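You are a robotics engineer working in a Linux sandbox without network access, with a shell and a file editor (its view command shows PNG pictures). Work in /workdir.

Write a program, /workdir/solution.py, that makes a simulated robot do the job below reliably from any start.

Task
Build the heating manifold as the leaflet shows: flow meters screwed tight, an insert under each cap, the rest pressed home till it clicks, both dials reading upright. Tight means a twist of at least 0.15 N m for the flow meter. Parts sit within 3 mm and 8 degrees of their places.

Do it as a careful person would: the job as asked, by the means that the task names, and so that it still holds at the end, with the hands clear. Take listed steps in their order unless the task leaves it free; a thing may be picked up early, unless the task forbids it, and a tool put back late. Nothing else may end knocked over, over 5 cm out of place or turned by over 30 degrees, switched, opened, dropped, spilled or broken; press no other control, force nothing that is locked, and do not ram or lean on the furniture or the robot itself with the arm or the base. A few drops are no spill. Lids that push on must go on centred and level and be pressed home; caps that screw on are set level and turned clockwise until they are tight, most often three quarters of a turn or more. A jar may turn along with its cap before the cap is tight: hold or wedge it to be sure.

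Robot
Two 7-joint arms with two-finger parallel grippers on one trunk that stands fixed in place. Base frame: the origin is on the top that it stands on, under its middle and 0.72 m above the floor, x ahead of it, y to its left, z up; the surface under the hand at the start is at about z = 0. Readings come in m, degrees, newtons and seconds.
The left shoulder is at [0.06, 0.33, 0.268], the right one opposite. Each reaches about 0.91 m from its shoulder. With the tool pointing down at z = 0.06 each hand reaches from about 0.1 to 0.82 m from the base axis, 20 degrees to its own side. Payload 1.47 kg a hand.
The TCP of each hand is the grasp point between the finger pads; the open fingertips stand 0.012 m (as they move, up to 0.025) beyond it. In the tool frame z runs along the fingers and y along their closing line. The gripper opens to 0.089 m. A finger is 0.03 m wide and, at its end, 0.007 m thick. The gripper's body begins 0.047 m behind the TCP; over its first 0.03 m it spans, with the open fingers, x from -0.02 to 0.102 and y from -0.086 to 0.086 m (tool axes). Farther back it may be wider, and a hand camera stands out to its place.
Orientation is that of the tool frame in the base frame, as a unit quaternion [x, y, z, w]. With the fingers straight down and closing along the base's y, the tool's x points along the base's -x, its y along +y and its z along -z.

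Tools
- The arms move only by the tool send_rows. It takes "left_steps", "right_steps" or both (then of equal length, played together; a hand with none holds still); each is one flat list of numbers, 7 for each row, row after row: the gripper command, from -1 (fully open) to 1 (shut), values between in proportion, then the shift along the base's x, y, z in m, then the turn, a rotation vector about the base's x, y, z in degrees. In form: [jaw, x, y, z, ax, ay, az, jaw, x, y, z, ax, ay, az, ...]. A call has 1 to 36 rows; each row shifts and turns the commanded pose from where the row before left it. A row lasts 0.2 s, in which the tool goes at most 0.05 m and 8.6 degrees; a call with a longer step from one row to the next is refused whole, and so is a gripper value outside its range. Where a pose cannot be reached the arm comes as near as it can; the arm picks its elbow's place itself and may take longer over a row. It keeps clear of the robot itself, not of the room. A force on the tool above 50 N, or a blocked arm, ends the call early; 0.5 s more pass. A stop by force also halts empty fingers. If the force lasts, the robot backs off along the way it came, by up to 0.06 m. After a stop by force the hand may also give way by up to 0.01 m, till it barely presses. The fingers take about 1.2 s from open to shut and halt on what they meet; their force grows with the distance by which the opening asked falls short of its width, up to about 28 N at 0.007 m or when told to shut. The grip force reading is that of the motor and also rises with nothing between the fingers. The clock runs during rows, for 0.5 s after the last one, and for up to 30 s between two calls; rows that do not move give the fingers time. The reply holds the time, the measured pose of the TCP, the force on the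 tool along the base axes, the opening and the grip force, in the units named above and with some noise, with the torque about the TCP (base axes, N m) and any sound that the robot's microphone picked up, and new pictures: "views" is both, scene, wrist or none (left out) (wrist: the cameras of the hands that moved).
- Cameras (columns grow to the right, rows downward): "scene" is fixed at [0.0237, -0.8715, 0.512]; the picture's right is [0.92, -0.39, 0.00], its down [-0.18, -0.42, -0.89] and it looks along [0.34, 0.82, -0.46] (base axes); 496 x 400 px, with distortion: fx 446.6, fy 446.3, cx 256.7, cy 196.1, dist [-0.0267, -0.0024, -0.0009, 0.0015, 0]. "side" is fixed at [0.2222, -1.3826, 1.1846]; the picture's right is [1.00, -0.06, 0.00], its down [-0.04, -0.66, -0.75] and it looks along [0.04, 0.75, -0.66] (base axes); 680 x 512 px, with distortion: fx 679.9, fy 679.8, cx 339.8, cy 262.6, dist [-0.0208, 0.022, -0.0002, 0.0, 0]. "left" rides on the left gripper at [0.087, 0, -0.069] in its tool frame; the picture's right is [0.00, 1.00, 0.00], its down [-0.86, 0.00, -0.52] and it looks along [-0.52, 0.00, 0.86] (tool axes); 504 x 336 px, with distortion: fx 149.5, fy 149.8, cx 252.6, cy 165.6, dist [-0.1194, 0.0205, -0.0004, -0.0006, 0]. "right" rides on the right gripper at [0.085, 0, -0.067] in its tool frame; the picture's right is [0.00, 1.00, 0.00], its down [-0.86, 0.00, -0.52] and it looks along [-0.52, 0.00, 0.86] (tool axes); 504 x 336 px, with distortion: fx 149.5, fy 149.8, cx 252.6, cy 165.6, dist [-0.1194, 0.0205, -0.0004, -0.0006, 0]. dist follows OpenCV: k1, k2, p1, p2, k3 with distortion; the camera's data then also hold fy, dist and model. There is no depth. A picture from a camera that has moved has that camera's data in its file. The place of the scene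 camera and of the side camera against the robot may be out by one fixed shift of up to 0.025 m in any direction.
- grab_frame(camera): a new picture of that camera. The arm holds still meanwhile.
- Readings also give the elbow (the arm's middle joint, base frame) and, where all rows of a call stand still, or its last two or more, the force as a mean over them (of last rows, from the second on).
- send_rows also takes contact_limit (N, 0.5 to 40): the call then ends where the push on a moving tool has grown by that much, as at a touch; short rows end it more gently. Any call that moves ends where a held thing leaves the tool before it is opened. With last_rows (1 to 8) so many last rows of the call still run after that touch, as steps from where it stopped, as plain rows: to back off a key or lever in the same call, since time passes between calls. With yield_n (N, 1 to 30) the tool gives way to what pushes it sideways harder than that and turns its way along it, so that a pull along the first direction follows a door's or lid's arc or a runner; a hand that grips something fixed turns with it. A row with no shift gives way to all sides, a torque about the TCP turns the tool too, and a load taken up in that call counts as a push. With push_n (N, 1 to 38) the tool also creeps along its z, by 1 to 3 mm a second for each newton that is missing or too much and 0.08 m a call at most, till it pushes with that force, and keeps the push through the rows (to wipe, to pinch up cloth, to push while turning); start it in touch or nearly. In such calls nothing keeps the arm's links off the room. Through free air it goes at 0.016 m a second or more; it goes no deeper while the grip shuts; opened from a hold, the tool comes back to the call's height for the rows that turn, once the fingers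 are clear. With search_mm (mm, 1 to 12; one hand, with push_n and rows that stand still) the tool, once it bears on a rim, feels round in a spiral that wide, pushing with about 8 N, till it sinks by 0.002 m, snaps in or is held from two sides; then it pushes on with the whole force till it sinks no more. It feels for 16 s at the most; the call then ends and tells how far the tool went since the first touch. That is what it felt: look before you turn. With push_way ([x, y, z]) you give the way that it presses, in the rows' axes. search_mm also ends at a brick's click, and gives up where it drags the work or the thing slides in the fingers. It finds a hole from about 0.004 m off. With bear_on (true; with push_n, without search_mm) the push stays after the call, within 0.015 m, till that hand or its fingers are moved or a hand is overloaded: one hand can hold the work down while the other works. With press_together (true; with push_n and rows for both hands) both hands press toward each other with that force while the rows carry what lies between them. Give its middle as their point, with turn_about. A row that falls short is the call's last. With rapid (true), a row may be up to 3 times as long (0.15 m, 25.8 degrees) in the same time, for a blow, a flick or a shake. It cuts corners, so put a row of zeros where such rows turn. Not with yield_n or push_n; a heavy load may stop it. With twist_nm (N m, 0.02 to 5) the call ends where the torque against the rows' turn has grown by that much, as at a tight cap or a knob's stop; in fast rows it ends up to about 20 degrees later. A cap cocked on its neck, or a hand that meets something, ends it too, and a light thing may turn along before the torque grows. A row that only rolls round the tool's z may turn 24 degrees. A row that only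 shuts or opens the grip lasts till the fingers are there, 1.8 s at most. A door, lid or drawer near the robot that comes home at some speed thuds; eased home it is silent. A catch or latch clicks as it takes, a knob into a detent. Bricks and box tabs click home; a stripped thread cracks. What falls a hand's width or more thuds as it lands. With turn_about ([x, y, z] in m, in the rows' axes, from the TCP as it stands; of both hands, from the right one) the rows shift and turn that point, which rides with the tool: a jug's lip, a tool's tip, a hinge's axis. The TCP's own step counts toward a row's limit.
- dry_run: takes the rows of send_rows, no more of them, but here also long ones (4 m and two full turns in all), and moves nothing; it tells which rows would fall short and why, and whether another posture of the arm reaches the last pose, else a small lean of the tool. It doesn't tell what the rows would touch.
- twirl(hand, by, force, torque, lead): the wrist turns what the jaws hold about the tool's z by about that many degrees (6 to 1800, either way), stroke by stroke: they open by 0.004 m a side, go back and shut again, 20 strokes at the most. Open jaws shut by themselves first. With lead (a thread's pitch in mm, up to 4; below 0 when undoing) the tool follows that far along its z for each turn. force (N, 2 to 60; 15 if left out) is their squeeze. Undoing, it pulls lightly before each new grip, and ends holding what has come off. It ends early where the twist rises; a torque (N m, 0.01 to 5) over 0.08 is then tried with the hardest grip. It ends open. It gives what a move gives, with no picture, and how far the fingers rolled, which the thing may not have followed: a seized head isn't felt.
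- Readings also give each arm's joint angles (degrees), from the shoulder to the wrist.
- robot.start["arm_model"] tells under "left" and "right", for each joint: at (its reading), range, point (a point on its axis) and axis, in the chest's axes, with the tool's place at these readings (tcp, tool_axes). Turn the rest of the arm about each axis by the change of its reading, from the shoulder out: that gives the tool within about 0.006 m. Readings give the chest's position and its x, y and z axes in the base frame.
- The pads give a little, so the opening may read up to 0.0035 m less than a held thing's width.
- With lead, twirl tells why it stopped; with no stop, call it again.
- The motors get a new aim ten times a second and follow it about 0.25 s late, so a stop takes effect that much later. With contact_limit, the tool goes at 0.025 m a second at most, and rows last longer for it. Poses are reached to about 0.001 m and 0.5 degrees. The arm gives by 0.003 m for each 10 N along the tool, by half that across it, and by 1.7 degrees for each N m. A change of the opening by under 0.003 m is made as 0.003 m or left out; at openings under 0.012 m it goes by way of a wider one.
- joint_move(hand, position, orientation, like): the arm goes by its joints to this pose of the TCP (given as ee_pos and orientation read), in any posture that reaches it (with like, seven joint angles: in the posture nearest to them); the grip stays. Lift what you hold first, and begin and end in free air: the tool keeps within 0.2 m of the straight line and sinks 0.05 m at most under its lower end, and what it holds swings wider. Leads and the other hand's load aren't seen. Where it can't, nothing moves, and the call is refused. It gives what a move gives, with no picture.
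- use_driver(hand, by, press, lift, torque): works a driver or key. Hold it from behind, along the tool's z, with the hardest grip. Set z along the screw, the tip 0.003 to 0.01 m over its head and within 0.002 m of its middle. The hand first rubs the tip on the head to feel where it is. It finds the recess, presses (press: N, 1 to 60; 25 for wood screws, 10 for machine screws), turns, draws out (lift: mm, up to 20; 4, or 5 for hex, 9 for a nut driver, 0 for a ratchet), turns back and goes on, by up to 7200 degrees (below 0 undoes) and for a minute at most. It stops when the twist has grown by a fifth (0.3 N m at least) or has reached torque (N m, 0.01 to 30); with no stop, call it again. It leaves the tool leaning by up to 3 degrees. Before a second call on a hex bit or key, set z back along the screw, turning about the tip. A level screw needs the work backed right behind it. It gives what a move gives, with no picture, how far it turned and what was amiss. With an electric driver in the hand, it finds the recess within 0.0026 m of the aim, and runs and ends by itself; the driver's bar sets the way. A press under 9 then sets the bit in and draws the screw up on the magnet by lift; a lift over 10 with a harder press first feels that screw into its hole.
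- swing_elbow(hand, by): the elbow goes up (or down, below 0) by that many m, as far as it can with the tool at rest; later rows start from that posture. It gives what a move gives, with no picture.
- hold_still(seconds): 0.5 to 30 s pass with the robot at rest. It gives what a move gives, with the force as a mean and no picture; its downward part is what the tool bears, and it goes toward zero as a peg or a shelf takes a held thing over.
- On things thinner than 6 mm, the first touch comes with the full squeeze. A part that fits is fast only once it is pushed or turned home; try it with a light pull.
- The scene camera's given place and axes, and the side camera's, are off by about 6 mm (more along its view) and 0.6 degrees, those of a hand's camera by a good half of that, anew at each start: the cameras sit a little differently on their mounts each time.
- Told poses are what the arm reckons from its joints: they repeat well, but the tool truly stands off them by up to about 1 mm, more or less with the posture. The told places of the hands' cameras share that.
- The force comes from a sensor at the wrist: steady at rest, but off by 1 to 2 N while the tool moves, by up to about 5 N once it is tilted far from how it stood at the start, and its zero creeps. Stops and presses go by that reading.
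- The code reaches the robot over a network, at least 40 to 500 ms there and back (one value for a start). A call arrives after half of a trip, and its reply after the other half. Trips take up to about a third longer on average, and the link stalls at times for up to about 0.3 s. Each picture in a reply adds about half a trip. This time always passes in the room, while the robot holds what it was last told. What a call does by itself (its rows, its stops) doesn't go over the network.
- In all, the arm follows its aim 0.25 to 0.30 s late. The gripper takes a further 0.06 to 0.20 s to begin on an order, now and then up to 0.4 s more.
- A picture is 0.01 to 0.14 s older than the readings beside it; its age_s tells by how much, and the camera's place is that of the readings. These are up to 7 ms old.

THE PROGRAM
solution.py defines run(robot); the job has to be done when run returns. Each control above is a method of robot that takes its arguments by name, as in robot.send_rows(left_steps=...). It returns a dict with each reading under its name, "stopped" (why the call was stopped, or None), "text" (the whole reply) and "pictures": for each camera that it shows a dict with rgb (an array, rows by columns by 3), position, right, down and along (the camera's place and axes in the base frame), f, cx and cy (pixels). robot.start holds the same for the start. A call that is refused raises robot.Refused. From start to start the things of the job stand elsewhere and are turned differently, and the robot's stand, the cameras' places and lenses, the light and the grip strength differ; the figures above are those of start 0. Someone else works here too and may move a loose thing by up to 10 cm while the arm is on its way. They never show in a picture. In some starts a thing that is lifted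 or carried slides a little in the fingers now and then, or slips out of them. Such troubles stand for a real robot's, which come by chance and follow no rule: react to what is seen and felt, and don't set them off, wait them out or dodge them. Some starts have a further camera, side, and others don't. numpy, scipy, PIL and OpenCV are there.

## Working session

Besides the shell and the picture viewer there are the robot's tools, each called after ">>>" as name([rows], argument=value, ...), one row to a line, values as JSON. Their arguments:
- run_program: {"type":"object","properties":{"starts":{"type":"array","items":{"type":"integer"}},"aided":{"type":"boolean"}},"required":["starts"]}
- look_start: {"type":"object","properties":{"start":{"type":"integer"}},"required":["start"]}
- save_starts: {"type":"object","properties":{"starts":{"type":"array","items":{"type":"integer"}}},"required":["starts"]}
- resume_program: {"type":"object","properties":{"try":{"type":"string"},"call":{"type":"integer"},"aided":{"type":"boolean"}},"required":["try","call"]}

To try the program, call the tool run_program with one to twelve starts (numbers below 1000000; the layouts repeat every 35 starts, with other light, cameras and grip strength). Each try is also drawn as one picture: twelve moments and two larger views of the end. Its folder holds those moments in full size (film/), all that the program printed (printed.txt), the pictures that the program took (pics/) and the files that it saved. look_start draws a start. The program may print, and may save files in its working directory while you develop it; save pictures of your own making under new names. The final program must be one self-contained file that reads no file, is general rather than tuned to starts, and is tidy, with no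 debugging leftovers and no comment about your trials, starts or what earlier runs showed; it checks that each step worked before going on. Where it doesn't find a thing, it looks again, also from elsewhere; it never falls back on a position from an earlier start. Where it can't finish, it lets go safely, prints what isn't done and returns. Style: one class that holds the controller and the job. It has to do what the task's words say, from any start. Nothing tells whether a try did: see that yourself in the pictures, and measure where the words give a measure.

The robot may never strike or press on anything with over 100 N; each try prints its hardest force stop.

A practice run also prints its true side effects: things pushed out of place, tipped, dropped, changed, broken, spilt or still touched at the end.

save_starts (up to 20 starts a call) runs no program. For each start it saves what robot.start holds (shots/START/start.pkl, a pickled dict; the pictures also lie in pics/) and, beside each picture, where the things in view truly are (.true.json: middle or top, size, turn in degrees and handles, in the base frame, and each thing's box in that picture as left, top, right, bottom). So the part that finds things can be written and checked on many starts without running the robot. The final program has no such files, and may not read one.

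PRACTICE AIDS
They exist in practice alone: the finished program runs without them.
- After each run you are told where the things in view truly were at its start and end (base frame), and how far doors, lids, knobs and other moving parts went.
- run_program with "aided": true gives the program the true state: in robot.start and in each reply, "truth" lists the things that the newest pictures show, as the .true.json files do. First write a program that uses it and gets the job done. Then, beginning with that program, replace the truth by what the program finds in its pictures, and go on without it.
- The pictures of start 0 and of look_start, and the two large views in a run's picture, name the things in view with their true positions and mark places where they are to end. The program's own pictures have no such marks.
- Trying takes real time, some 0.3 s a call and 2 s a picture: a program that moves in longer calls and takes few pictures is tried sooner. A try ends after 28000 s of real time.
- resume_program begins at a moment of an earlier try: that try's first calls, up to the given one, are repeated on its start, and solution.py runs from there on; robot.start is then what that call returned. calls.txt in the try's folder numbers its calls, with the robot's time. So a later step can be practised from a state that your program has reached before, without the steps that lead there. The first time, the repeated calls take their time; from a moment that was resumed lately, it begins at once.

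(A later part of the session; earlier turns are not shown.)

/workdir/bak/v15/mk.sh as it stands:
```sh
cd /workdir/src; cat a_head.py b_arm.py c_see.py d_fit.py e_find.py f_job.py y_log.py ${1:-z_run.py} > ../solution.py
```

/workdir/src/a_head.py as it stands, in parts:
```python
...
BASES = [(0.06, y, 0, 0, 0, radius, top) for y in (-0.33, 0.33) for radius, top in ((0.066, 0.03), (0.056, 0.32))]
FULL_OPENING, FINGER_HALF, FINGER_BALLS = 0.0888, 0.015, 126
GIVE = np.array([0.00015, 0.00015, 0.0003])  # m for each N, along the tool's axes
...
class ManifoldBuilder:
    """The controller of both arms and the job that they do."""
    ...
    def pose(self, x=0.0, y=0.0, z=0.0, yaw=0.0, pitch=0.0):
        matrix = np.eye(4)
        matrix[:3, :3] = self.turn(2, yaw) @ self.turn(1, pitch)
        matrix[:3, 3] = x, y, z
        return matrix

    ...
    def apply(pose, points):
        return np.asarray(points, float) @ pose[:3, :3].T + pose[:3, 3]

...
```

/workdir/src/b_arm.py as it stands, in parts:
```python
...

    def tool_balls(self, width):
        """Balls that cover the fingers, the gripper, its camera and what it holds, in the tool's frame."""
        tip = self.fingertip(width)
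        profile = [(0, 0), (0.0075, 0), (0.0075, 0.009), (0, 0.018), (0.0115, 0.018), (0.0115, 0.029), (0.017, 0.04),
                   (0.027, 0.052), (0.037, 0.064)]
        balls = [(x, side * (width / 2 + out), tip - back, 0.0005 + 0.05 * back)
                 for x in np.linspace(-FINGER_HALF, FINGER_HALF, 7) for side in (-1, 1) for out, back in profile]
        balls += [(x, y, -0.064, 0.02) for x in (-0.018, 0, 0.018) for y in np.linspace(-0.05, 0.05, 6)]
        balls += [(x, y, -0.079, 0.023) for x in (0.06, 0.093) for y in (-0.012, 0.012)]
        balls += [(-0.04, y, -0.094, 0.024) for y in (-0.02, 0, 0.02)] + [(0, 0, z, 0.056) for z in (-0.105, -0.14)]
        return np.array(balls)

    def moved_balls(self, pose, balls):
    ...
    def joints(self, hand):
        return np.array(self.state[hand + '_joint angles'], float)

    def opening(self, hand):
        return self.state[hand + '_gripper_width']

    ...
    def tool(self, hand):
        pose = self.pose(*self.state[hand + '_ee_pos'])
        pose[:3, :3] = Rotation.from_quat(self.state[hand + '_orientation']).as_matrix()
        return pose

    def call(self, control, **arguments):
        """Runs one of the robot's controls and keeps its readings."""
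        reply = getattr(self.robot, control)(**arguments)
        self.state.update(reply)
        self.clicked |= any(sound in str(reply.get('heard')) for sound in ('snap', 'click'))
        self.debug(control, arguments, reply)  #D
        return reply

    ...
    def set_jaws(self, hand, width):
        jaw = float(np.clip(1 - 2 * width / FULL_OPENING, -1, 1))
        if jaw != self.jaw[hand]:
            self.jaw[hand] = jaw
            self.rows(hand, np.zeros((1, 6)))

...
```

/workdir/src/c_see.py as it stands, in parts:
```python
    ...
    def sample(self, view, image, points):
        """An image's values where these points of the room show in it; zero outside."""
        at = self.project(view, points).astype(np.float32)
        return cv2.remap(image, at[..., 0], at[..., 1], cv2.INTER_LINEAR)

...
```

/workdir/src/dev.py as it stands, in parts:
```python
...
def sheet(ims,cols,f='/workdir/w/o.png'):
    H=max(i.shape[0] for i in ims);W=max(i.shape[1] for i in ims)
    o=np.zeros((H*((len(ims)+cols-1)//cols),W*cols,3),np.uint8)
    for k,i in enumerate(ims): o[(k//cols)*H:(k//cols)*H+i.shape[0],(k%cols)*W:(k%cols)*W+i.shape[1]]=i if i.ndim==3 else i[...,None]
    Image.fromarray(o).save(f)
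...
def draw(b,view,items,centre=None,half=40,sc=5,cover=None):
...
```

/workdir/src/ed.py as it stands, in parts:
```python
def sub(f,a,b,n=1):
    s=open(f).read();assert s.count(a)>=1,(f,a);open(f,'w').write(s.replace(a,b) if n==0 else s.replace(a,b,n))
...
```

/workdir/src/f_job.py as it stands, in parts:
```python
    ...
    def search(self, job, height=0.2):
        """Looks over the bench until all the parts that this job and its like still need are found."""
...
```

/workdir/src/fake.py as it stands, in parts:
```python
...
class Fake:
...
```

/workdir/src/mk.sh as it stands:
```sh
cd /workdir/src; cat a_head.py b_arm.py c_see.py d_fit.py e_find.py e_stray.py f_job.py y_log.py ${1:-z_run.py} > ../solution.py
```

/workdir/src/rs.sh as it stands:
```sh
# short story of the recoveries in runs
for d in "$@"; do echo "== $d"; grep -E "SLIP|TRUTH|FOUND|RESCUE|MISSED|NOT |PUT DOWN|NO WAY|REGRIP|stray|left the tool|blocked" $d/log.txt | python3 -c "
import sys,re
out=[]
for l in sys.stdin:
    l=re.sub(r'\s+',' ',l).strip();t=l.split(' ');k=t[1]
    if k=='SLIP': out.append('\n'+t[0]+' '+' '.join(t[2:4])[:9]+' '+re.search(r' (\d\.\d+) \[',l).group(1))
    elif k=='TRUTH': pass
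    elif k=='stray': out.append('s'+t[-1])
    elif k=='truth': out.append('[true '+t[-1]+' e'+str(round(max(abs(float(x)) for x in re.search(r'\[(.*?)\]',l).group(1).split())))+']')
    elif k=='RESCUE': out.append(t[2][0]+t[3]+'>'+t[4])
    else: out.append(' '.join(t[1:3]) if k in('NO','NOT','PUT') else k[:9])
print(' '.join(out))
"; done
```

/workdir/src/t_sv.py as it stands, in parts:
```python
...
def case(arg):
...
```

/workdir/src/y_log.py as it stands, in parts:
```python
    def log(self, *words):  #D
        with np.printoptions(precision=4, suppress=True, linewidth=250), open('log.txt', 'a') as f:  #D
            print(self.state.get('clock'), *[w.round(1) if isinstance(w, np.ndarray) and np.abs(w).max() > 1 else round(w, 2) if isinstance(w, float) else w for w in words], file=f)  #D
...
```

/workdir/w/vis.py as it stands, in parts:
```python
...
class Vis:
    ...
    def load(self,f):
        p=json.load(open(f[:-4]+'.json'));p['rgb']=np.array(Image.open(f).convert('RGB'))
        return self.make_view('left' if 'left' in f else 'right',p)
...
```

```bash
cd /workdir/src; cat t_sv.py hv.py dev.py; cat t_st.py dr.py t_res.py
```

```text
"""t_sv.py RUN:clock ... : the views before a 'stray' line, refitted"""
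from hv import *
R={};ims=[]
def case(arg):
    name,clock=arg.split(':');name=name.replace('_','_start')
    r=R.setdefault(name,None) or Run(name);R[name]=r;b=r.b;b.log=lambda *a:None
    k=next(i for i,l in enumerate(r.lines) if l.split()[1]=='stray' and float(l.split()[0])>=float(clock));l=r.lines[k];t=float(l.split()[0])
    kind=l[l.index('stray')+6:l.index('[')].strip();spot=nums(l[l.index('['):l.index(']')])
    its=[it for it in r.items if it.clock<=t][-3:];colour=its[-1].job[1];colour=None if colour=='None' else colour
    views=[r.view(it) for it in its];b.parts=[]
    for job in b.jobs:
        if (job.kind,job.colour)==(kind,colour): break
        b.parts.append(Record(kind=job.kind,shape=b.shape(job.kind,job.colour),pose=b.manifold@job.seat,fitted=True))
    for v in views: b.note_evidence(v)
    return b,views,kind,colour,spot
if __name__=='__main__':
  for arg in sys.argv[1:]:
    b,views,kind,colour,spot=case(arg);sh=b.shape(kind,colour)
    spot=next(b.stray_spots(views,sh,spot,0.04,np.arange(0.01,0.11,0.008)));p=b.fit_stray(views,kind,colour,spot)
    print(arg,kind,spot.round(3),p and round(p.tilt),[(round(f[5]),round(float(f[0]))) for f in b.info[2]],'odd',np.round(b.info[1]).astype(int)[[5,0]],round(b.info[3],2))
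    for v in views[1:]:
        ims.append(draw(b,v,[([Record(**{**vars(q),'traced':True}) for q in p.shape],p.pose)] if p else [],spot,half=36,sc=2.4));cv2.putText(ims[-1],arg,(2,12),0,.45,(255,255,0),1)
        u=b.project(v,spot).astype(int);e=np.dstack([v.evidence[h] for h in (5,HUES[sh[0].colour],HUES[sh[0].colour])])
        ims.append(cv2.warpAffine((127+127*e).astype(np.uint8),np.float32([[2.4,0,-(u[0]-36)*2.4],[0,2.4,-(u[1]-36)*2.4]]),ims[-1].shape[:2]))
  sheet(ims,8)
"""Rebuilds the views of a run from its pictures and log."""
from dev import *
import re,os
def nums(s): return np.array([float(x) for x in re.findall(r'-?\d+\.?\d*(?:e-?\d+)?',s)])
def cam(p):
    T=np.eye(4);T[:3,:3]=np.array([p['right'],p['down'],p['along']]).T;T[:3,3]=p['position'];return T
class Run:
    def __init__(s,name):
        s.name=name;s.dir='/workdir/runs/'+name;s.n=int(name.split('start')[1])
        s.b=ManifoldBuilder(Fake(s.n%35))
        s.lines=[re.sub(r'np\.float64|array','',l) for l in open(s.dir+'/log.txt')]
        for l in s.lines:
            if ' calibrated ' in l:
                v=nums(l);s.b.manifold=s.b.pose(v[3],v[4],0,v[5]);s.b.mount={'right':v[6:12],'left':v[12:18]}
        pics=sorted((f for f in glob.glob(s.dir+'/pics/*.json') if not os.path.basename(f).startswith('000') and 'true' not in f),key=lambda f:int(os.path.basename(f).split('_')[0]))
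        s.off={h:np.linalg.inv(cam(json.load(open(f'{s.dir}/pics/000_{h}.json'))))@s.b.tool(h) for h in MIRROR}
        s.items=[];w={};job=None;part=None
        for i,l in enumerate(s.lines):
            t=l.split()
            if len(t)>2 and t[2] in('l','r') and ' w ' in l: w[t[2]]=float(re.search(r' w (\S+)',l).group(1))
            if t[1]=='JOB': job=' '.join(t[2:-1]),t[-1]
            if t[1]=='plan': part=nums(l[l.index('['):l.index(']')])
            if t[1]=='view':
                nxt=[]
                for m in s.lines[i+1:]:
                    if m.split()[0]!=t[0] or m.split()[1]=='view':break
                    nxt.append(m)
                prev=[m for m in s.lines[max(0,i-3):i] if '    ' in m[:14]]
                s.items.append(Record(k=len(s.items),file=pics[len(s.items)],hand=t[2],clock=float(t[0]),width=w[t[2][0]],job=job,part=part,next=nxt,prev=prev[-1] if prev else ''))
        pr=open(s.dir+'/printed.txt').read() if os.path.exists(s.dir+'/printed.txt') else ''
    def view(s,it):
        p=json.load(open(it.file));p['rgb']=np.array(Image.open(it.file[:-4]+'png').convert('RGB'))
        T=cam(p)@s.off[it.hand];U,_,V=np.linalg.svd(T[:3,:3]);T[:3,:3]=U@V
        s.b.state[it.hand+'_ee_pos']=T[:3,3];s.b.state[it.hand+'_orientation']=Rotation.from_matrix(T[:3,:3]).as_quat();s.b.state[it.hand+'_gripper_width']=it.width
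        return s.b.make_view(it.hand,p)
    def tag(s,it):
        x=' '.join(it.next)
        for k in('truth hover','hold','fitted',' low '):
            if k in x:return k.split()[-1]
        return 'look' if 'joint_move' in it.prev else 'rows'
def true_near(r,kind,p):
    ts=[t for t in TRUTH[r.n%35] if kind.split()[-1] in t['name'] and (kind!='valve insert' or 'insert' in t['name'])]
    t=min(ts,key=lambda t:np.linalg.norm(np.array(t['centre'][:2])-p[:2]))
    return r.b.pose(*t['centre'][:2],KINDS[kind].rest,t['yaw']+90)
import sys;sys.path.insert(0,'/workdir')
import pickle,glob,json,time
from solution import *
from fake import *
from PIL import Image
from scipy.optimize import least_squares
np.set_printoptions(precision=4,suppress=True,linewidth=170)
def sheet(ims,cols,f='/workdir/w/o.png'):
    H=max(i.shape[0] for i in ims);W=max(i.shape[1] for i in ims)
    o=np.zeros((H*((len(ims)+cols-1)//cols),W*cols,3),np.uint8)
    for k,i in enumerate(ims): o[(k//cols)*H:(k//cols)*H+i.shape[0],(k%cols)*W:(k%cols)*W+i.shape[1]]=i if i.ndim==3 else i[...,None]
    Image.fromarray(o).save(f)
def survey(n):
    d=pickle.load(open(glob.glob(f'/workdir/runs/012_start{n}/**/survey.pkl',recursive=True)[0],'rb'))
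    for t,v in d['views']: v.rgb=v.rgb.astype(np.float32)
    b=ManifoldBuilder(Fake(n%35));b.manifold=d['manifold']
    for t,v in d['views']: v.free=b.finger_mask(v)
    return b,d
SURVEYS=[10,27,23,26,28,16,33,3]

TRUTH=pickle.load(open('/workdir/w/truth.pkl','rb'))
def draw(b,view,items,centre=None,half=40,sc=5,cover=None):
    if centre is None: u0,v0,w,h=0,0,504,250
    else:
        c=b.project(view,np.array(centre));u0,v0,w,h=int(c[0])-half,int(c[1])-half,2*half,2*half
    g=min(2.2,130/np.median(view.rgb[:200,:,1]))
    im=cv2.warpAffine(np.clip(view.rgb*g,0,255).astype(np.uint8),np.float32([[sc,0,-u0*sc],[0,sc,-v0*sc]]),(int(w*sc),int(h*sc)),flags=cv2.INTER_CUBIC)
    for shape,pose in items:
        for _,_,uv,_ in b.outline(view,shape,pose,cover):
            for u in uv: cv2.circle(im,(int(round((u[0]-u0)*sc)),int(round((u[1]-v0)*sc))),1 if sc>3 else 0,(0,255,255),-1)
    return im
from dr import *
D=drops();ims=[]
idx=[int(a) for a in sys.argv[1:] if a.isdigit()] or range(len(D))
def prep(i):
    d=D[i];b,views=builder(d);t=d['truth']
    for e in D[:i]:
        if e['n']==d['n'] and e['truth']['centre'][2]>0 and np.linalg.norm(np.array(e['truth']['centre'])-t['centre'])>0.02:
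            sh=b.shape(e['kind'],e['colour']);b.parts.append(Record(kind='x',shape=[b.disc(c,0.021+0.0001*k,-0.012,0.012) for k,c in enumerate([sh[0].colour])],pose=b.pose(*e['truth']['centre']),fitted=True))
    for v in views: b.note_evidence(v)
    return d,b,views,t
if __name__=='__main__':
  for i in idx:
    if D[i]['truth']['centre'][2]<0: continue
    d,b,views,t=prep(i);c=np.array(t['centre']);sh=b.shape(d['kind'],d['colour']);t0=time.time()
    wide=[]
    for v in views[:2]:
        s=[(round(np.linalg.norm(p[:2]-c[:2])*1000),round(float(b.best),1)) for p in b.stray_spots([v],sh,v.tool[:3,3],0.25,[0.02])]
        wide.append(' '.join(f'{"*" if a<25 else ""}{x}' for a,x in s))
    close=views[-2:];spot=next(b.stray_spots(close,sh,c+(0.005,-0.005,0),0.04,np.arange(0.01,0.11,0.008)),None)
    p=None if spot is None else b.fit_stray(close,d['kind'],d['colour'],spot)
    out=''
    if p:
        mid=b.apply(p.pose,(0,0,t['size'][2]/2));plain,odd,_,share=b.info
        out=f"tilt {p.tilt:.0f}/{t['tilt']} err {((mid-c)*1000).round().astype(int)} sh {share:.2f} odd {odd[0]/plain[0]:.2f} 2nd {_[-2][0]/plain[0]:.2f}"
    print(i,d['kind'][:5],'|'.join(wide),'::',out,f'{time.time()-t0:.0f}s',flush=True)
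    if len(idx)<=12:
        for v in close:
            ims.append(draw(b,v,[([Record(**{**vars(q),'traced':True}) for q in p.shape],p.pose)] if p else [],c,half=36,sc=3.1));cv2.putText(ims[-1],str(i),(2,12),0,.45,(255,255,0),1)
            u=b.project(v,c).astype(int);e=v.evidence[HUES[sh[0].colour]]
            ims.append(cv2.warpAffine((127+127*e).astype(np.uint8),np.float32([[3.1,0,-(u[0]-36)*3.1],[0,3.1,-(u[1]-36)*3.1]]),ims[-1].shape[:2]))
  if ims: sheet(ims,8)
from dev import *
def drops():
    out=[]
    for f in sorted(glob.glob('/workdir/runs/017_start*/**/drops.pkl',recursive=True)):
        n=int(f.split('start')[1].split('/')[0])
        for d in pickle.load(open(f,'rb')): d['n']=n;out.append(d)
    return out
def builder(d):
    b=ManifoldBuilder(Fake(d['n']%35));b.log=lambda *a:None;b.debug=lambda *a:None
    for k in ('manifold','mount','leaflet','left_edge','blocks'): setattr(b,k,d[k])
    b.bench=d['bench'].copy()
    b.parts=[Record(**{**vars(p),'shape':b.shape(p.kind,p.colour)},failures=[],astray=False,tilt=0,distance=0.2) for p in d['parts'] if p.kind!='x']
    views=[Record(**{**vars(v),'rgb':v.rgb.astype(np.float32)}) for v in d['views']]
    return b,views
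if __name__=='__main__':
    for i,d in enumerate(drops()):
        t=d['truth'];c=np.array(t['centre'])-d['manifold'][:3,3]
        print(i,d['n'],d['kind'],d['colour'],c.round(3),t['tilt'],t['yaw'],len(d['views']))
from t_scene import *
S=pickle.load(open('/workdir/w/strays.pkl','rb'))
def setup(s):
    r,b=scene(s['n']%35);b.leaflet,b.left_edge=s['leaflet'],s['left_edge']
    for job in b.jobs: job.seat=b.manifold@job.seat
    same=[k for k,j in enumerate(b.jobs) if (j.kind,j.colour)==(s['kind'],s['colour'])];k=same[s['i']%len(same)]
    for j in b.jobs[:k+1]:
        p=b.loose(j)[0];p.fitted=True;p.pose=j.seat
    b.forget(p);b.active='left'
    part=Record(kind=s['kind'],colour=s['colour'],shape=b.shape(s['kind'],s['colour']),pose=s['pose'],tilt=s['tilt'],fitted=False,astray=True,failures=[])
    b.parts.append(part);return b,part,b.jobs[k]
if __name__=='__main__':
  idx=[int(a) for a in sys.argv[1:]]
  for s in S:
    if idx and s['i'] not in idx: continue
    b,part,job=setup(s);t0=time.time();out=[]
    for step in range(5):
        if part.tilt==0 and (p:=b.plan_pick(job,[part])): out.append(f'OK({p.cost:.0f})');break
        plan=b.plan_next_rescue(part)
        if plan is None: out.append('NONE');break
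        o=min(b.place_options(plan.hand,plan.job,part,plan.hold,plan.grip),key=lambda o:o.cost+0.05*np.linalg.norm(o.joints-plan.joints))
        y,l,of,dp=plan.style;out.append(f'{plan.hand[0]}{y}/{l}/{of*1000:.0f}/{dp*1000:.0f}>{plan.job.tilt:.0f}({plan.cost:.0f})')
        P=o.pose@plan.hold;tilt=min(KINDS[part.kind].tilts,key=lambda t:abs(t-plan.job.tilt+1))
        part.tilt=tilt;part.pose=b.lying(part.shape,*b.apply(P,part.shape[0].points.mean(0))[:2],b.lying_height(part.shape,tilt),b.yaw(P),tilt)
    print(s['i'],s['kind'][:5],round(s['tilt']),((s['pose']-b.manifold)[:2,3]*1000).round().astype(int),' '.join(out),f'{time.time()-t0:.0f}s',flush=True)
```

```bash
cd /workdir/runs; sh ../src/rs.sh 018_*; grep -hE "truth FOUND" 018_*/log.txt | awk '{print $4,$5,$6,$NF}' | sort | uniq -c | sort -k2 | head -50
```

```text
== 018_start0

337.4 flow mete 0.12 s0.12 s0.42 [true 33 e17] s0.6 [true 90 e1] r90>0 s0.5 [true 0 e1] 
984.5 valve ins 0.99 s0.4 [true 78 e2] NO RESCUE s0.0 s-0.17 s-0.08 NOT FOUND 
1569.6 cap blue 0.23 s0.6 [true 180 e1] l180>90 s0.88 [true 90 e1] r90>0 s0.84 [true 0 e2] MISSED 
1786.5 air vent 1.0 s0.09 s-0.27 s-0.08 s-0.09 s-0.42 joint_mov s0.35 [true 90 e277] NO RESCUE MISSED s0.61 [true 90 e2] NO RESCUE 
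2077.3 thermomet 0.14 s0.74 [true 54 e3] l54>0 s0.75 [true 0 e2] 
2306.9 handle bl 0.45 s0.83 [true 0 e214] NO RESCUE s0.08 s0.21 s0.37 [true 0 e191] NO RESCUE s0.04 s0.09 s0.01 s0.0 s-0.04 NOT FOUND s0.41 [true 90 e288] NO RESCUE
== 018_start13

169.1 flow mete 0.49 s0.73 [true 93 e0] NO RESCUE NOT FOUND 
795.2 valve ins 0.92 s1.04 [true 79 e2] l78>78 NO WAY s-0.08 s-0.02 s-0.07 s1.39 [true 79 e0] l78>78 NO WAY s0.78 [true 79 e3] NO RESCUE s-0.64 s-0.67 s-0.89 s-0.1 s-0.15 s-0.17 s-0.04 s0.06 NOT FOUND 
1352.3 cap blue 0.22 s0.66 [true 180 e2] 
1459.8 air vent 0.82 s0.71 [true 90 e2] r90>0 s0.61 [true 0 e6] l161>90 s0.77 [true 90 e2] r90>0 s0.68 [true 0 e9] l155>90 s0.55 [true 90 e2] l90>0 s0.6 [true 0 e8] r165>90 s0.7 [true 90 e1] l90>0 s0.55 [true 0 e4] r164>90 s0.59 [true 90 e2] r90>0 s0.68 [true 0 e4] l163>90 s0.72 [true 90 e2] r90>0 s0.67 [true 0 e7] l157>90 s0.58 [true 90 e1] l90>0 s0.52 [true 0 e7] r153>90 s0.63 [true 90 e1] l90>0 s0.59 [true 0 e8] r162>90 
2133.1 thermomet 0.37 s0.77 [true 0 e372] 
2258.4 handle bl 0.66 s0.13 s0.59 [true 0 e136] NO RESCUE NOT FOUND s-0.81 s-0.86 s-0.02 s0.22 s-0.36 s0.05 s-0.17 s-0.0 NOT FOUND s0.55 [true 90 e1] r90>0 s0.65 [true 0 e8] l163>90 s0.65 [true 90 e1] l90>0 s0.62 [true 90 e1] r90>0 s0.66 [true 0 e8] l161>90 s0.75 [true 90 e2] r90>0 s0.67 [true 0 e6] r163>90 s0.56 [true 90 e1] l90>0 s0.44 [true 0 e291] NO RESCUE
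== 018_start26

386.6 flow mete 0.24 s0.55 [true 90 e0] r90>90 send_rows s0.6 [true 90 e1] l90>90 s0.64 [true 91 e1] l90>0 s0.47 [true 0 e0] 
662.9 valve ins 0.13 s0.67 [true 78 e4] r126>126 s0.75 [true 79 e1] l78>0 s0.66 [true 0 e1] 
1024.5 air vent 0.84 s0.69 [true 90 e2] r90>0 s0.74 [true 0 e10] r157>90 s0.73 [true 90 e1] r90>0 s0.62 [true 0 e9] r159>90 joint_mov PUT DOWN s0.77 [true 90 e2] r90>0 s0.71 [true 0 e10] r161>90 MISSED s0.66 [true 90 e1] r90>0 s0.73 [true 0 e10] r158>90 MISSED s0.6 [true 90 e1] r90>0 s0.63 [true 0 e6] r163>90 s0.78 [true 90 e2] r90>0 s0.56 [true 0 e8] r171>90 s0.74 [true 90 e2] r90>0 s0.73 [true 0 e10] r159>90 s0.77 [true 90 e2] r90>0 s0.6 [true 0 e10] r163>90 send_rows s0.71 [true 0 e574] 
1644.3 thermomet 0.83 s0.62 [true 0 e254] l180>180 s0.73 [true 0 e196] r180>90 s0.63 [true 0 e287] l90>0 s0.8 [true 0 e316] 
1861.4 handle bl 0.93 s0.75 [true 0 e71] NO RESCUE s0.28 s0.7 [true 0 e300] NO RESCUE 
2002.4 cap blue 0.08 s0.75 [true 180 e2] NO WAY NO WAY NO WAY NOT SEATED NOT SEATED PUT DOWN NO WAY NO WAY NO WAY NOT SEATED NOT SEATED PUT DOWN NOT SEATED NOT SEATED PUT DOWN NOT SEATED NOT SEATED PUT DOWN NOT SEATED NOT SEATED PUT DOWN s-0.7 s0.38 r158>90 MISSED s0.59 l172>90 MISSED s0.29 s0.68 l145>145 NO WAY s-0.93 s0.47 NO RESCUE s0.16 s0.08 s0.23 NOT FOUND
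== 018_start3

54.1 flow mete 0.46 s0.47 [true 90 e1] l90>90 s0.55 [true 90 e1] l90>0 s0.5 [true 0 e1] 
699.2 valve ins 0.52 s0.65 [true 78 e4] NO RESCUE s0.01 s-0.08 s-0.14 NOT FOUND 
1193.9 cap blue 0.44 s0.66 [true 180 e2] r180>90 s0.9 [true 90 e2] l90>25 s0.94 [true 0 e1] 
1365.4 air vent 0.13 s0.38 [true 0 e3] l169>90 s0.7 [true 90 e0] r90>0 s0.65 [true 0 e7] l163>90 s0.59 [true 90 e2] r90>0 s0.6 [true 0 e5] l162>90 s0.6 [true 90 e1] l90>0 s0.62 [true 0 e8] r155>90 s0.64 [true 90 e1] r90>0 MISSED MISSED MISSED MISSED 
1840.7 thermomet 0.56 s0.76 [true 0 e0] NO RESCUE s-0.0 NOT FOUND 
2118.9 handle bl 0.64 s1.35 [true 0 e96] NO RESCUE s1.03 [true 0 e125] NO RESCUE s-0.01 s0.0 NOT FOUND s0.52 [true 0 e5] r168>90 s0.54 [true 90 e1] l90>0 s0.6 [true 0 e8] l159>159 s0.67 [true 0 e5] l159>90 s0.53 [true 90 e275] NO RESCUE s0.06 s-0.01 s-0.1 NOT FOUND s0.33 [true 0 e165] NO RESCUE
     26 air vent err 0
     30 air vent err 90
      2 blue valve cap 0
      4 blue valve cap 180
      2 blue valve cap 90
      3 flow meter err 0
      1 flow meter err 33
      5 flow meter err 90
      1 flow meter err 91
      1 flow meter err 93
      9 red handle err 0
      8 red thermometer err 0
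      1 red thermometer err 54
      1 valve insert err 0
      3 valve insert err 78
      4 valve insert err 79
```

```bash
cd /workdir/runs; for d in 013* 014* 015* 016* 019*; do [ -f $d/log.txt ] && python3 - $d <<'E'
import sys,re
d=sys.argv[1];L=open(d+'/log.txt').read().split('\n');job=None;yc=None;t0=None
for i,l in enumerate(L):
    t=l.split()
    if len(t)<2: continue
    if t[1]=='JOB': job=' '.join(t[2:])
    if t[1]=='calibrated': yc=re.findall(r'-?\d+\.\d+',l)[3]
    if 'left the tool' in l or 'leaves' in l:
        prev=[m for m in L[:i] if '    ' in m[:14]][-1]
        f=lambda l:re.search(r'\[(.*?)\]',l).group(1)
        print(d,job,'yc',yc[:6],t[0],t[1],re.sub(' +',' ',f(prev)),'->',re.sub(' +',' ',f(l)))
E
done; ls | grep -c start; for d in 013* 014* 015* 016* 019*; do echo -n "${d#*start} "; done
```

```text
016_start37 air vent None yc -0.092 818.1 joint_move  0.2038 -0.5543 0.1051 ->  0.2038 -0.5542 0.1048
016_start57 flow meter red yc -0.040 442.4 joint_move 0.285 0.4093 0.0985 -> 0.2887 0.4082 0.103 
016_start57 thermometer blue yc -0.040 1031.5 joint_move  0.2634 -0.282 0.2844 ->  0.2848 -0.256 0.2809
016_start67 air vent None yc 0.2076 819.8 joint_move  0.3944 -0.1785 0.1053 -> 0.3894 0.0599 0.1465
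019_start74 valve insert None yc 0.3077 532.5 send_rows 0.3533 0.6217 0.0523 -> 0.3535 0.6212 0.0945
019_start74 valve insert None yc 0.3077 533.5 joint_move 0.3535 0.6212 0.0945 -> 0.3538 0.6214 0.0952
019_start74 valve insert None yc 0.3077 590.0 joint_move 0.2231 0.7858 0.0884 -> 0.344 0.6377 0.1766
019_start74 valve insert None yc 0.3077 680.4 send_rows 0.326 0.6717 0.0555 -> 0.325 0.6714 0.0967
019_start74 air vent None yc 0.3077 922.4 joint_move  0.2574 -0.1081 0.1057 -> 0.3775 0.0772 0.1385
019_start74 air vent None yc 0.3077 1175.8 send_rows 0.2521 0.0151 0.0332 -> 0.2526 0.0144 0.0742
019_start74 air vent None yc 0.3077 1744.8 send_rows 0.3244 0.0234 0.0424 -> 0.3243 0.0235 0.0847
68
0 10 26 3 10 13 14 15 22 25 27 28 3 32 7 8 13 36 37 39 40 41 42 48 49 57 60 63 67 71 73 74 76 79 81 
```

```bash
cd /workdir; python3 - <<'E'
from PIL import Image
import glob
a=Image.open('start0/pics/000_scene.png').convert('RGB');b=Image.open('start0/pics/000_side.png').convert('RGB')
o=Image.new('RGB',(1500,750));o.paste(a.crop((150,0,450,300)).resize((750,750),Image.LANCZOS),(0,0));o.paste(b.crop((280,0,500,220)).resize((750,750),Image.LANCZOS),(750,0));o.save('w/o.png')
E
```

```text
(no output)
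```

View /workdir/w/o.png

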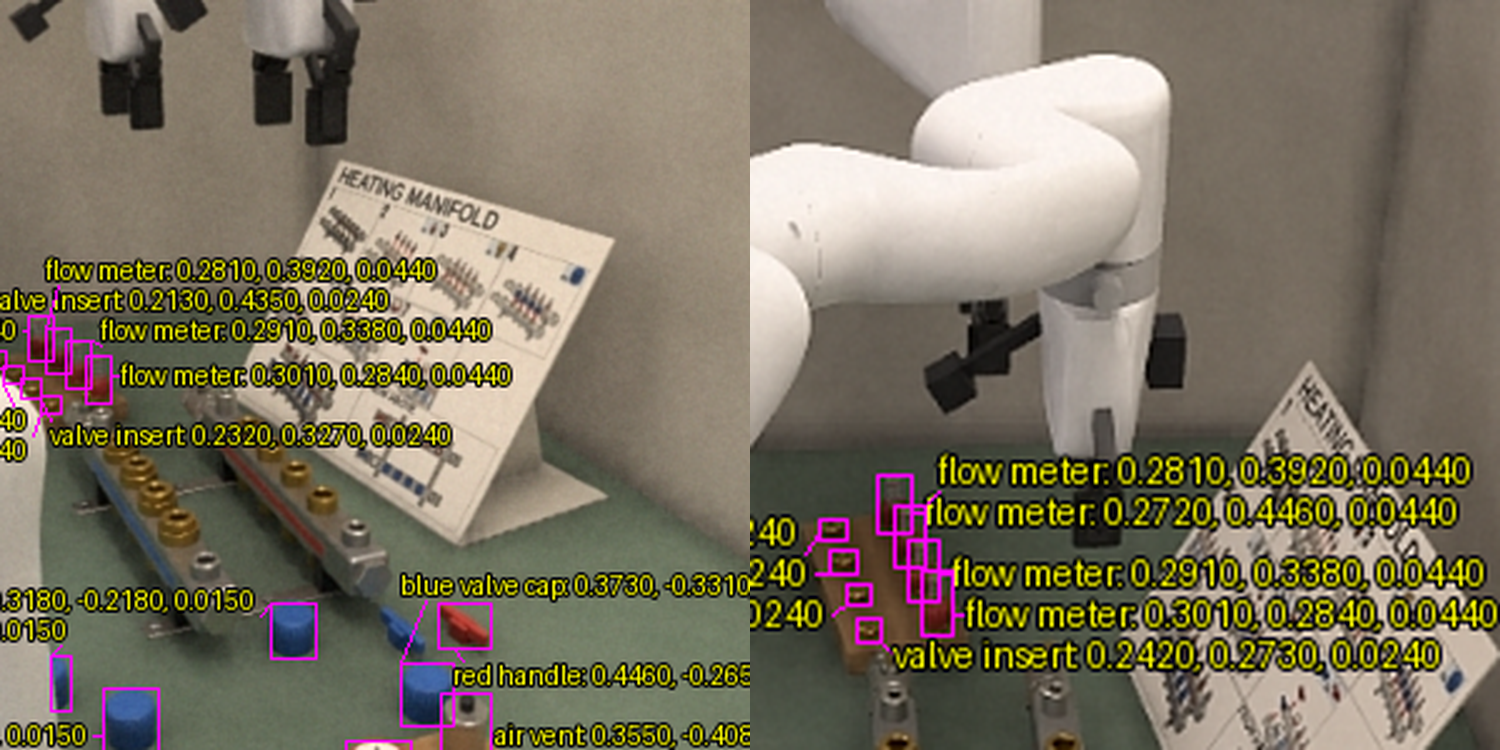

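```bash
cd /workdir/src; grep -hE "stray (cap|handle)" ../runs/018_*/log.txt | awk '$NF>0.5{print $1,$3,$NF}' | tr '\n' ';'; cat > t_raw.py <<'E'
from t_sv import *
ims=[]
for arg in sys.argv[1:]:
    b,views,kind,colour,spot=case(arg)
    for v in views[1:]:
        ims.append(draw(b,v,[],spot,half=28,sc=3.3));cv2.putText(ims[-1],arg,(2,12),0,.45,(255,255,0),1)
sheet(ims,8)
E
python3 t_raw.py 018_13:1352 018_26:2002 018_0:1569 018_3:1193 018_0:1630 018_3:1260 018_26:1861 018_0:2306 018_3:2118 019_74:961 019_74:1029 018_13:1500 018_26:1060 018_0:2110 018_26:1644 018_3:1840
```

```text
1585.0 cap 0.6;1637.7 cap 0.88;1677.7 cap 0.84;2322.6 handle 0.83;1369.1 cap 0.66;2282.3 handle 0.59;1873.1 handle 0.75;1975.6 handle 0.7;2022.1 cap 0.75;1205.8 cap 0.66;1244.6 cap 0.9;1289.9 cap 0.94;2130.2 handle 1.35;2216.2 handle 1.03;
```

View /workdir/w/o.png

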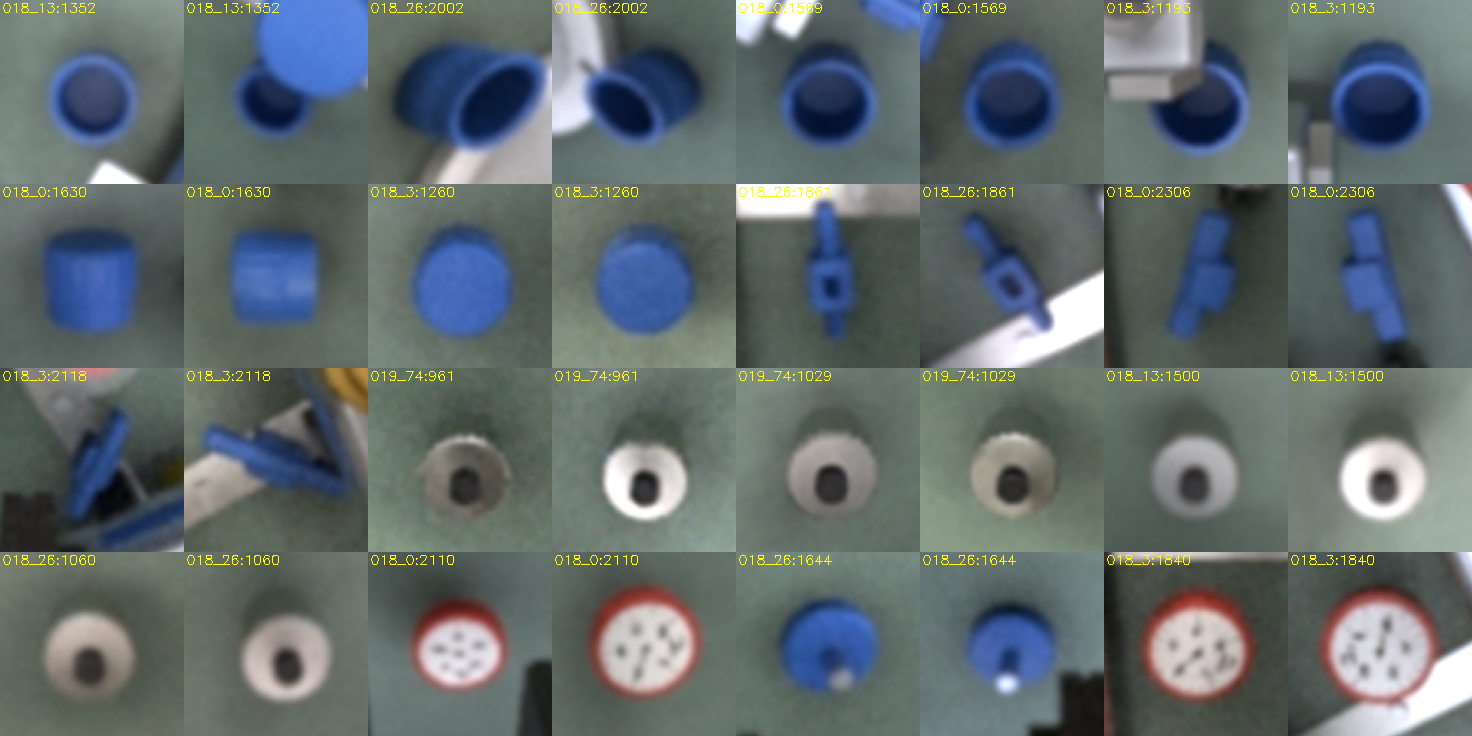

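```bash
cd /workdir/src; cat > z_hull.py <<'E'

def run(robot):
    import pickle
    b=ManifoldBuilder(robot);out=[]
    cam=robot.start['pictures']['scene'];c=np.array(cam['position']);P=np.array([0.27,-0.55,0.33])
    ray=P+(0,0,0.06)-c;az=np.degrees(np.arctan2(ray[1],ray[0]))
    for yaw,w in ((az+90,0.0888),(az+90,0.03),(az,0.03),(az,0.015),(az,0.05),(az,0.0888)):
        T=b.pose(*P,yaw,180)
        b.call('joint_move',hand='right',position=P.tolist(),orientation=Rotation.from_matrix(T[:3,:3]).as_quat().tolist())
        b.set_jaws('right',w);r=b.call('send_rows',right_steps=[b.jaw['right'],0,0,0,0,0,0]*3,views='scene')
        out.append((b.tool('right'),b.opening('right'),b.joints('right'),r['pictures']['scene']))
    pickle.dump(out,open('hull.pkl','wb'))
E
sh mk.sh z_hull.py
```

```text
(no output)
```

>>> run_program(starts=[0], aided=true)

```text
start 0: the program ran to its end; ended at 29 s after 16 calls; force stops 0; side effects: none; picture: runs/020_start0/film.png
truly, at the start (base frame, m): valve insert middle [0.213, 0.435, 0.024], turned -80.0 degrees; valve insert middle [0.222, 0.381, 0.024], turned -80.0 degrees; valve insert middle [0.232, 0.327, 0.024], turned -80.0 degrees; valve insert middle [0.242, 0.273, 0.024], turned -80.0 degrees; flow meter middle [0.272, 0.446, 0.044], turned -80.0 degrees; blue valve cap middle [0.121, -0.211, 0.015], turned -55.0 degrees; flow meter middle [0.281, 0.392, 0.044], turned -80.0 degrees; blue valve cap middle [0.168, -0.277, 0.015], turned -72.0 degrees; flow meter middle [0.291, 0.338, 0.044], turned -80.0 degrees; blue valve cap middle [0.373, -0.331, 0.015], turned -66.0 degrees; flow meter middle [0.301, 0.284, 0.044], turned -80.0 degrees; blue valve cap middle [0.318, -0.218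, 0.015], turned -97.0 degrees; air vent middle [0.355, -0.408, 0.043], turned -92.0 degrees; red thermometer middle [0.293, -0.406, 0.023], turned -92.0 degrees; red handle middle [0.446, -0.265, 0.01], turned -82.0 degrees; air vent middle [0.353, -0.48, 0.043], turned -92.0 degrees
truly, at the end (base frame, m): valve insert middle [0.213, 0.435, 0.024], turned -80.0 degrees; valve insert middle [0.222, 0.381, 0.024], turned -80.0 degrees; valve insert middle [0.232, 0.327, 0.024], turned -80.0 degrees; valve insert middle [0.242, 0.273, 0.024], turned -80.0 degrees; flow meter middle [0.272, 0.446, 0.044], turned -80.0 degrees; blue valve cap middle [0.121, -0.211, 0.015], turned -55.0 degrees; flow meter middle [0.281, 0.392, 0.044], turned -80.0 degrees; blue valve cap middle [0.168, -0.277, 0.015], turned -72.0 degrees; flow meter middle [0.291, 0.338, 0.044], turned -80.0 degrees; blue valve cap middle [0.373, -0.331, 0.015], turned -66.0 degrees; flow meter middle [0.301, 0.284, 0.044], turned -80.0 degrees; blue valve cap middle [0.318, -0.218, 0.015], turned -97.0 degrees; air vent middle [0.355, -0.408, 0.043], turned -92.0 degrees; red thermometer middle [0.293, -0.406, 0.023], turned -92.0 degrees; red handle middle [0.446, -0.265, 0.01], turned -82.0 degrees; air vent middle [0.353, -0.48, 0.043], turned -92.0 degrees
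```

```bash
cd /workdir/src; sh mk.sh; cat > t_hull.py <<'E'
from dev import *
out=pickle.load(open(glob.glob('/workdir/runs/020_start0/**/hull.pkl',recursive=True)[0],'rb'));b=ManifoldBuilder(Fake(0));ims=[]
sh=np.array([float(a) for a in sys.argv[1:3]]) if len(sys.argv)>2 else np.zeros(2)
for k,(T,w,q,p) in enumerate(out):
    v=Record(hand='right',position=np.array(p['position']),axes=np.array([p[k] for k in('right','down','along')]),focal=np.array([p['f'],p['fy']]),centre=np.array([p['cx'],p['cy']])+sh,dist=np.array(p['dist']))
    ax=0 if k<2 else 1;sc=2500
    u,z=np.meshgrid(np.arange(-0.09,0.125,1/sc) if ax==0 else np.arange(-0.1,0.1,1/sc),np.arange(-0.19,0.04,1/sc))
    P=np.zeros(u.shape+(3,));P[...,ax]=u;P[...,2]=z
    im=np.ascontiguousarray(b.sample(v,p['rgb'],b.apply(T,P)))
    for g in np.arange(-0.2,0.13,0.02):
        cv2.line(im,(int((g-u[0,0])*sc),0),(int((g-u[0,0])*sc),8 if abs(g)>1e-6 else 600),(255,255,0),1);cv2.line(im,(0,int((g-z[0,0])*sc)),(8 if abs(g)>1e-6 else 40,int((g-z[0,0])*sc)),(255,255,0),1)
    for B in b.tool_balls(w):
        if B[1-ax]<-0.013 and B[3]>0.01: continue
        cv2.circle(im,(int((B[ax]-u[0,0])*sc),int((B[2]-z[0,0])*sc)),int(B[3]*sc),(255,0,0),1)
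    ims.append(im);print(w,q)
sheet(ims,3)
E
python3 t_hull.py
```

```text
0.0888 [-76.2 -37.5  21.  130.6  12.8  85.1 -23.2]
0.0304 [-76.2 -37.5  21.  130.6  12.8  85.1 -22.8]
0.0304 [-130.2  -66.3   43.7  126.5   41.3  106.9   32.7]
0.0157 [-130.2  -66.3   43.7  126.5   41.3  106.9   32.7]
0.0504 [-130.2  -66.3   43.7  126.5   41.3  106.9   32.7]
0.0888 [-130.2  -66.3   43.7  126.5   41.3  106.9   32.7]
```

View /workdir/w/o.png

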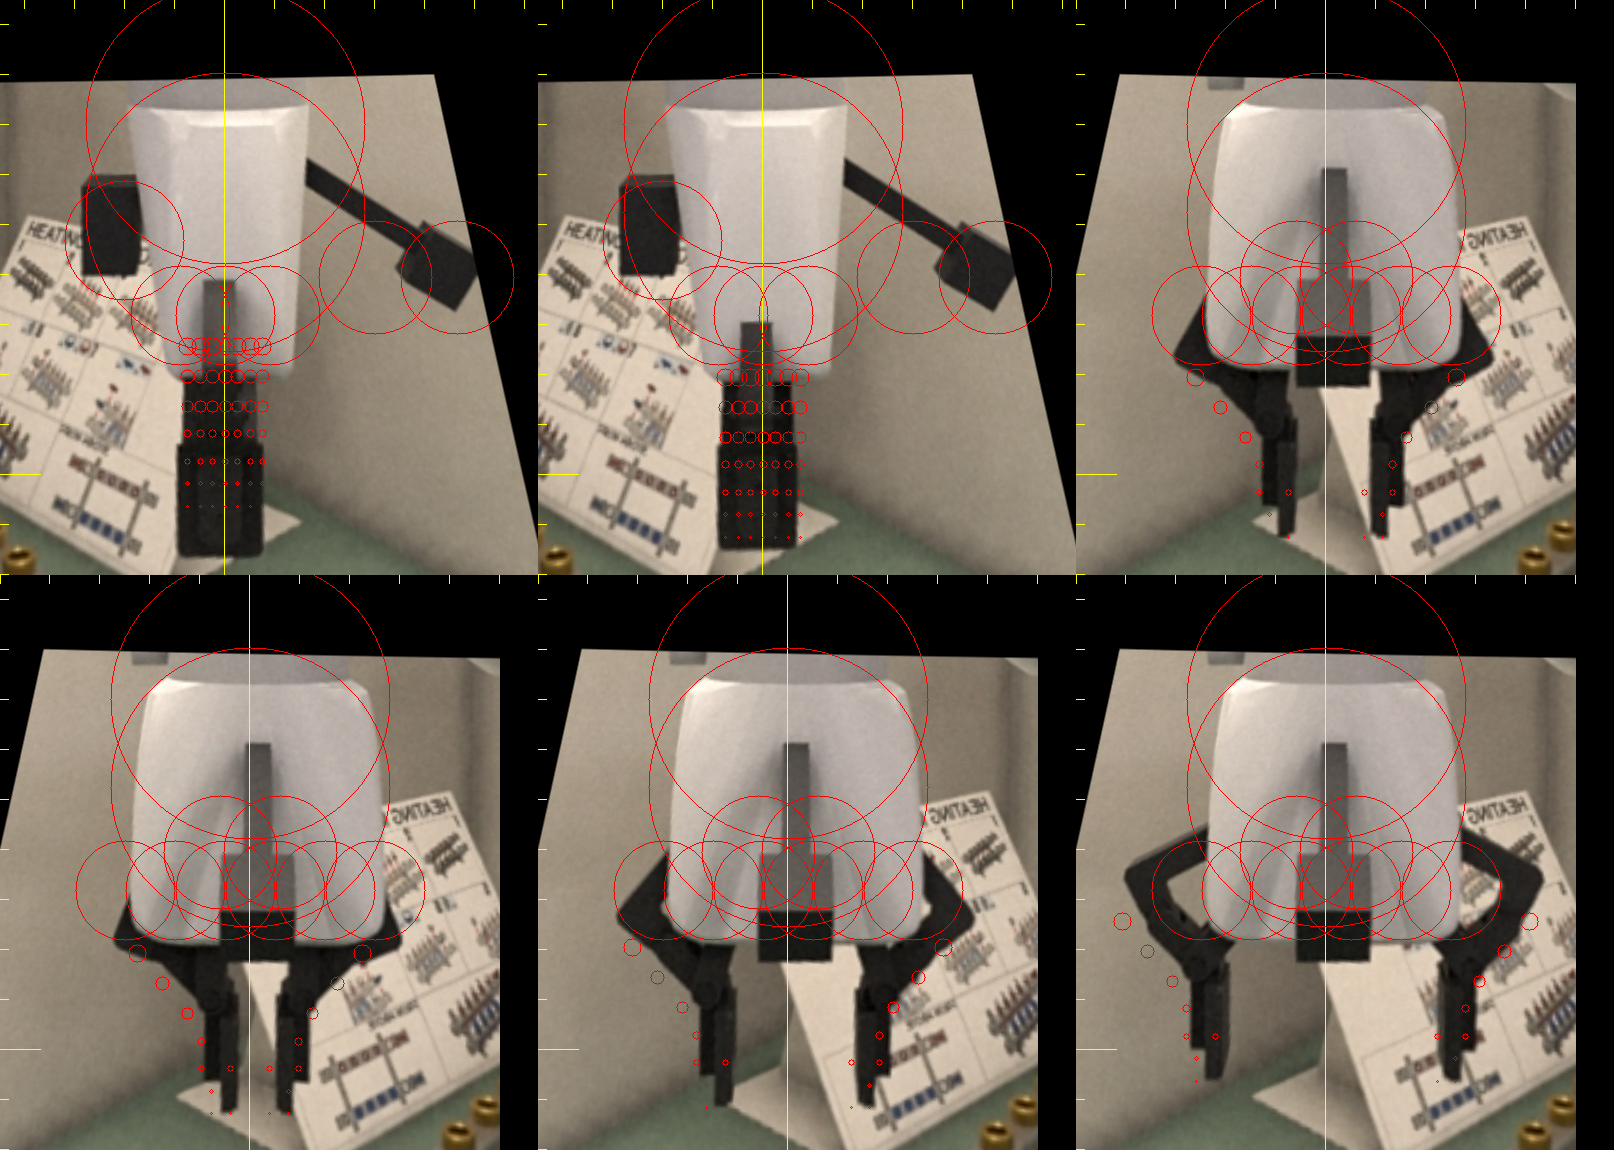

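```bash
cd /workdir/src; mkdir -p ../bak/v16; cp *.py ../bak/v16/; cat ed.py; cat t_scene.py; python3 - <<'E'
from ed import *
sub('b_arm.py' if 'def tool_balls' in open('b_arm.py').read() else 'a_head.py',"""        balls += [(x, y, -0.064, 0.02) for x in (-0.018, 0, 0.018) for y in np.linspace(-0.05, 0.05, 6)]
        balls += [(x, y, -0.079, 0.023) for x in (0.06, 0.093) for y in (-0.012, 0.012)]
        balls += [(-0.04, y, -0.094, 0.024) for y in (-0.02, 0, 0.02)] + [(0, 0, z, 0.056) for z in (-0.105, -0.14)]
        return np.array(balls)
""","""        return np.array(balls + [(0, side * (width / 2 + 0.036), tip - 0.074, 0.012) for side in (-1, 1)] + BODY)
""")
sub('a_head.py',"""FULL_OPENING, FINGER_HALF""","""BODY = [(x, y, z, radius) for xs, half, count, z, radius in (  # balls that cover the gripper's body and its camera
    ((-0.011, 0.011), 0.037, 5, -0.055, 0.013), ((0,), 0.027, 4, -0.074, 0.027), ((0,), 0.022, 3, -0.098, 0.032),
    ((0,), 0.017, 2, -0.125, 0.038), ((0,), 0, 1, -0.155, 0.048), ((-0.042,), 0.018, 3, -0.093, 0.02),
    ((0.055,), 0, 1, -0.107, 0.014), ((0.087,), 0.004, 2, -0.082, 0.021))
    for x in xs for y in np.linspace(-half, half, count)]
FULL_OPENING, FINGER_HALF""")
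E
sh mk.sh; python3 t_hull.py 3 0 >/dev/null; (python3 t_res.py > ../w/res2.txt 2>&1 &) 
```

```text
def sub(f,a,b,n=1):
    s=open(f).read();assert s.count(a)>=1,(f,a);open(f,'w').write(s.replace(a,b) if n==0 else s.replace(a,b,n))
def between(f,a,b,new):
    s=open(f).read();i=s.index(a);j=s.index(b,i) if b else len(s);open(f,'w').write(s[:i]+new+s[j:])
from hv import *
man=pickle.load(open('/workdir/w/man.pkl','rb'))
BLUE=pickle.load(open('/workdir/src/blue.pkl','rb'))
def scene(n,run=None):
    r=Fake(n);b=ManifoldBuilder(r);b.log=lambda *a:None;b.debug=lambda *a:None
    for h in MIRROR:b.note_bench(b.make_view(h,r.start['pictures'][h]))
    if run:
        R=Run(run);b.mount=R.b.mount
        for it in R.items[:12]: b.note_bench(R.view(it))
    yc=min((-.1925,-.0925,-.0425,.0075,.1075,.2075,.3075),key=lambda y:abs(y-man[n][1]));b.manifold=b.pose(0.3232,yc)
    def add(k,c,P): b.parts.append(Record(kind=k,colour=c,shape=b.shape(k,c),pose=P,fitted=False,astray=False,tilt=0,failures=[]))
    for t in TRUTH[n]:
        k=t['name'].replace('blue valve ','').replace('red ','');P=b.pose(*t['centre'][:2],KINDS[k].rest,t['yaw']+90)
        add(k,{'cap':'blue','valve insert':None,'air vent':None}.get(k,'red'),P)
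        if k=='thermometer': add(k,'blue',P@b.pose(0,-0.072));c=b.apply(P,(0.031,-0.036,0));b.blocks.append((*c[:2],t['yaw']+90,0.055,0.06,0,0.024))
    add('handle','blue',b.pose(*BLUE[n][:2],0,BLUE[n][2]))
    c=np.mean([t['centre'][:2] for t in TRUTH[n] if t['name'] in('flow meter','valve insert')],0);b.blocks.append((*c,TRUTH[n][0]['yaw']+90,0.055,0.108,0,0.024))
    return r,b
def plan_view(b,centre,half=0.16,sc=1100):
    xs=np.arange(half,-half,-1/sc);P=b.plane(centre[0]+xs,centre[1]+xs,0).reshape(-1,3)
    im=np.full((len(P),3),(60,130,90),np.uint8)
    def paint(cols,c):
        if len(cols): im[b.column_gaps(np.array(cols),P).min(1)<1e-9]=c
    im[b.leaflet_gaps(P+0.05*UP)<1e-9]=(200,200,200);im[b.leaflet_gaps(P)<0]=(255,255,255)
    paint(b.blocks,(190,150,90));paint(b.columns(b.steel_shape(),b.manifold),(130,130,140));paint(b.columns(b.brass_shape(),b.manifold),(220,190,40));paint(BASES,(0,0,0))
    for p in b.parts: paint(b.columns(p.shape,p.pose),{'red':(230,30,30),'blue':(40,60,230),None:(240,220,140)}[p.colour])
    return im.reshape(len(xs),len(xs),3).copy()
if __name__=='__main__':
    ims=[]
    for n in map(int,sys.argv[1:]):
        run=f'014_start{n}' if os.path.exists(f'/workdir/runs/014_start{n}') else None
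        r,b=scene(n,run);h=[p for p in b.parts if p.kind=='handle' and p.colour=='red'][0]
        im=plan_view(b,h.pose[:2,3]);cv2.putText(im,f'{n}',(3,16),0,.6,(255,255,0),2);ims.append(im)
        print(n,h.pose[:2,3]-b.manifold[:2,3],b.leaflet[:2,3],b.yaw(b.leaflet))
    sheet(ims,3)
```

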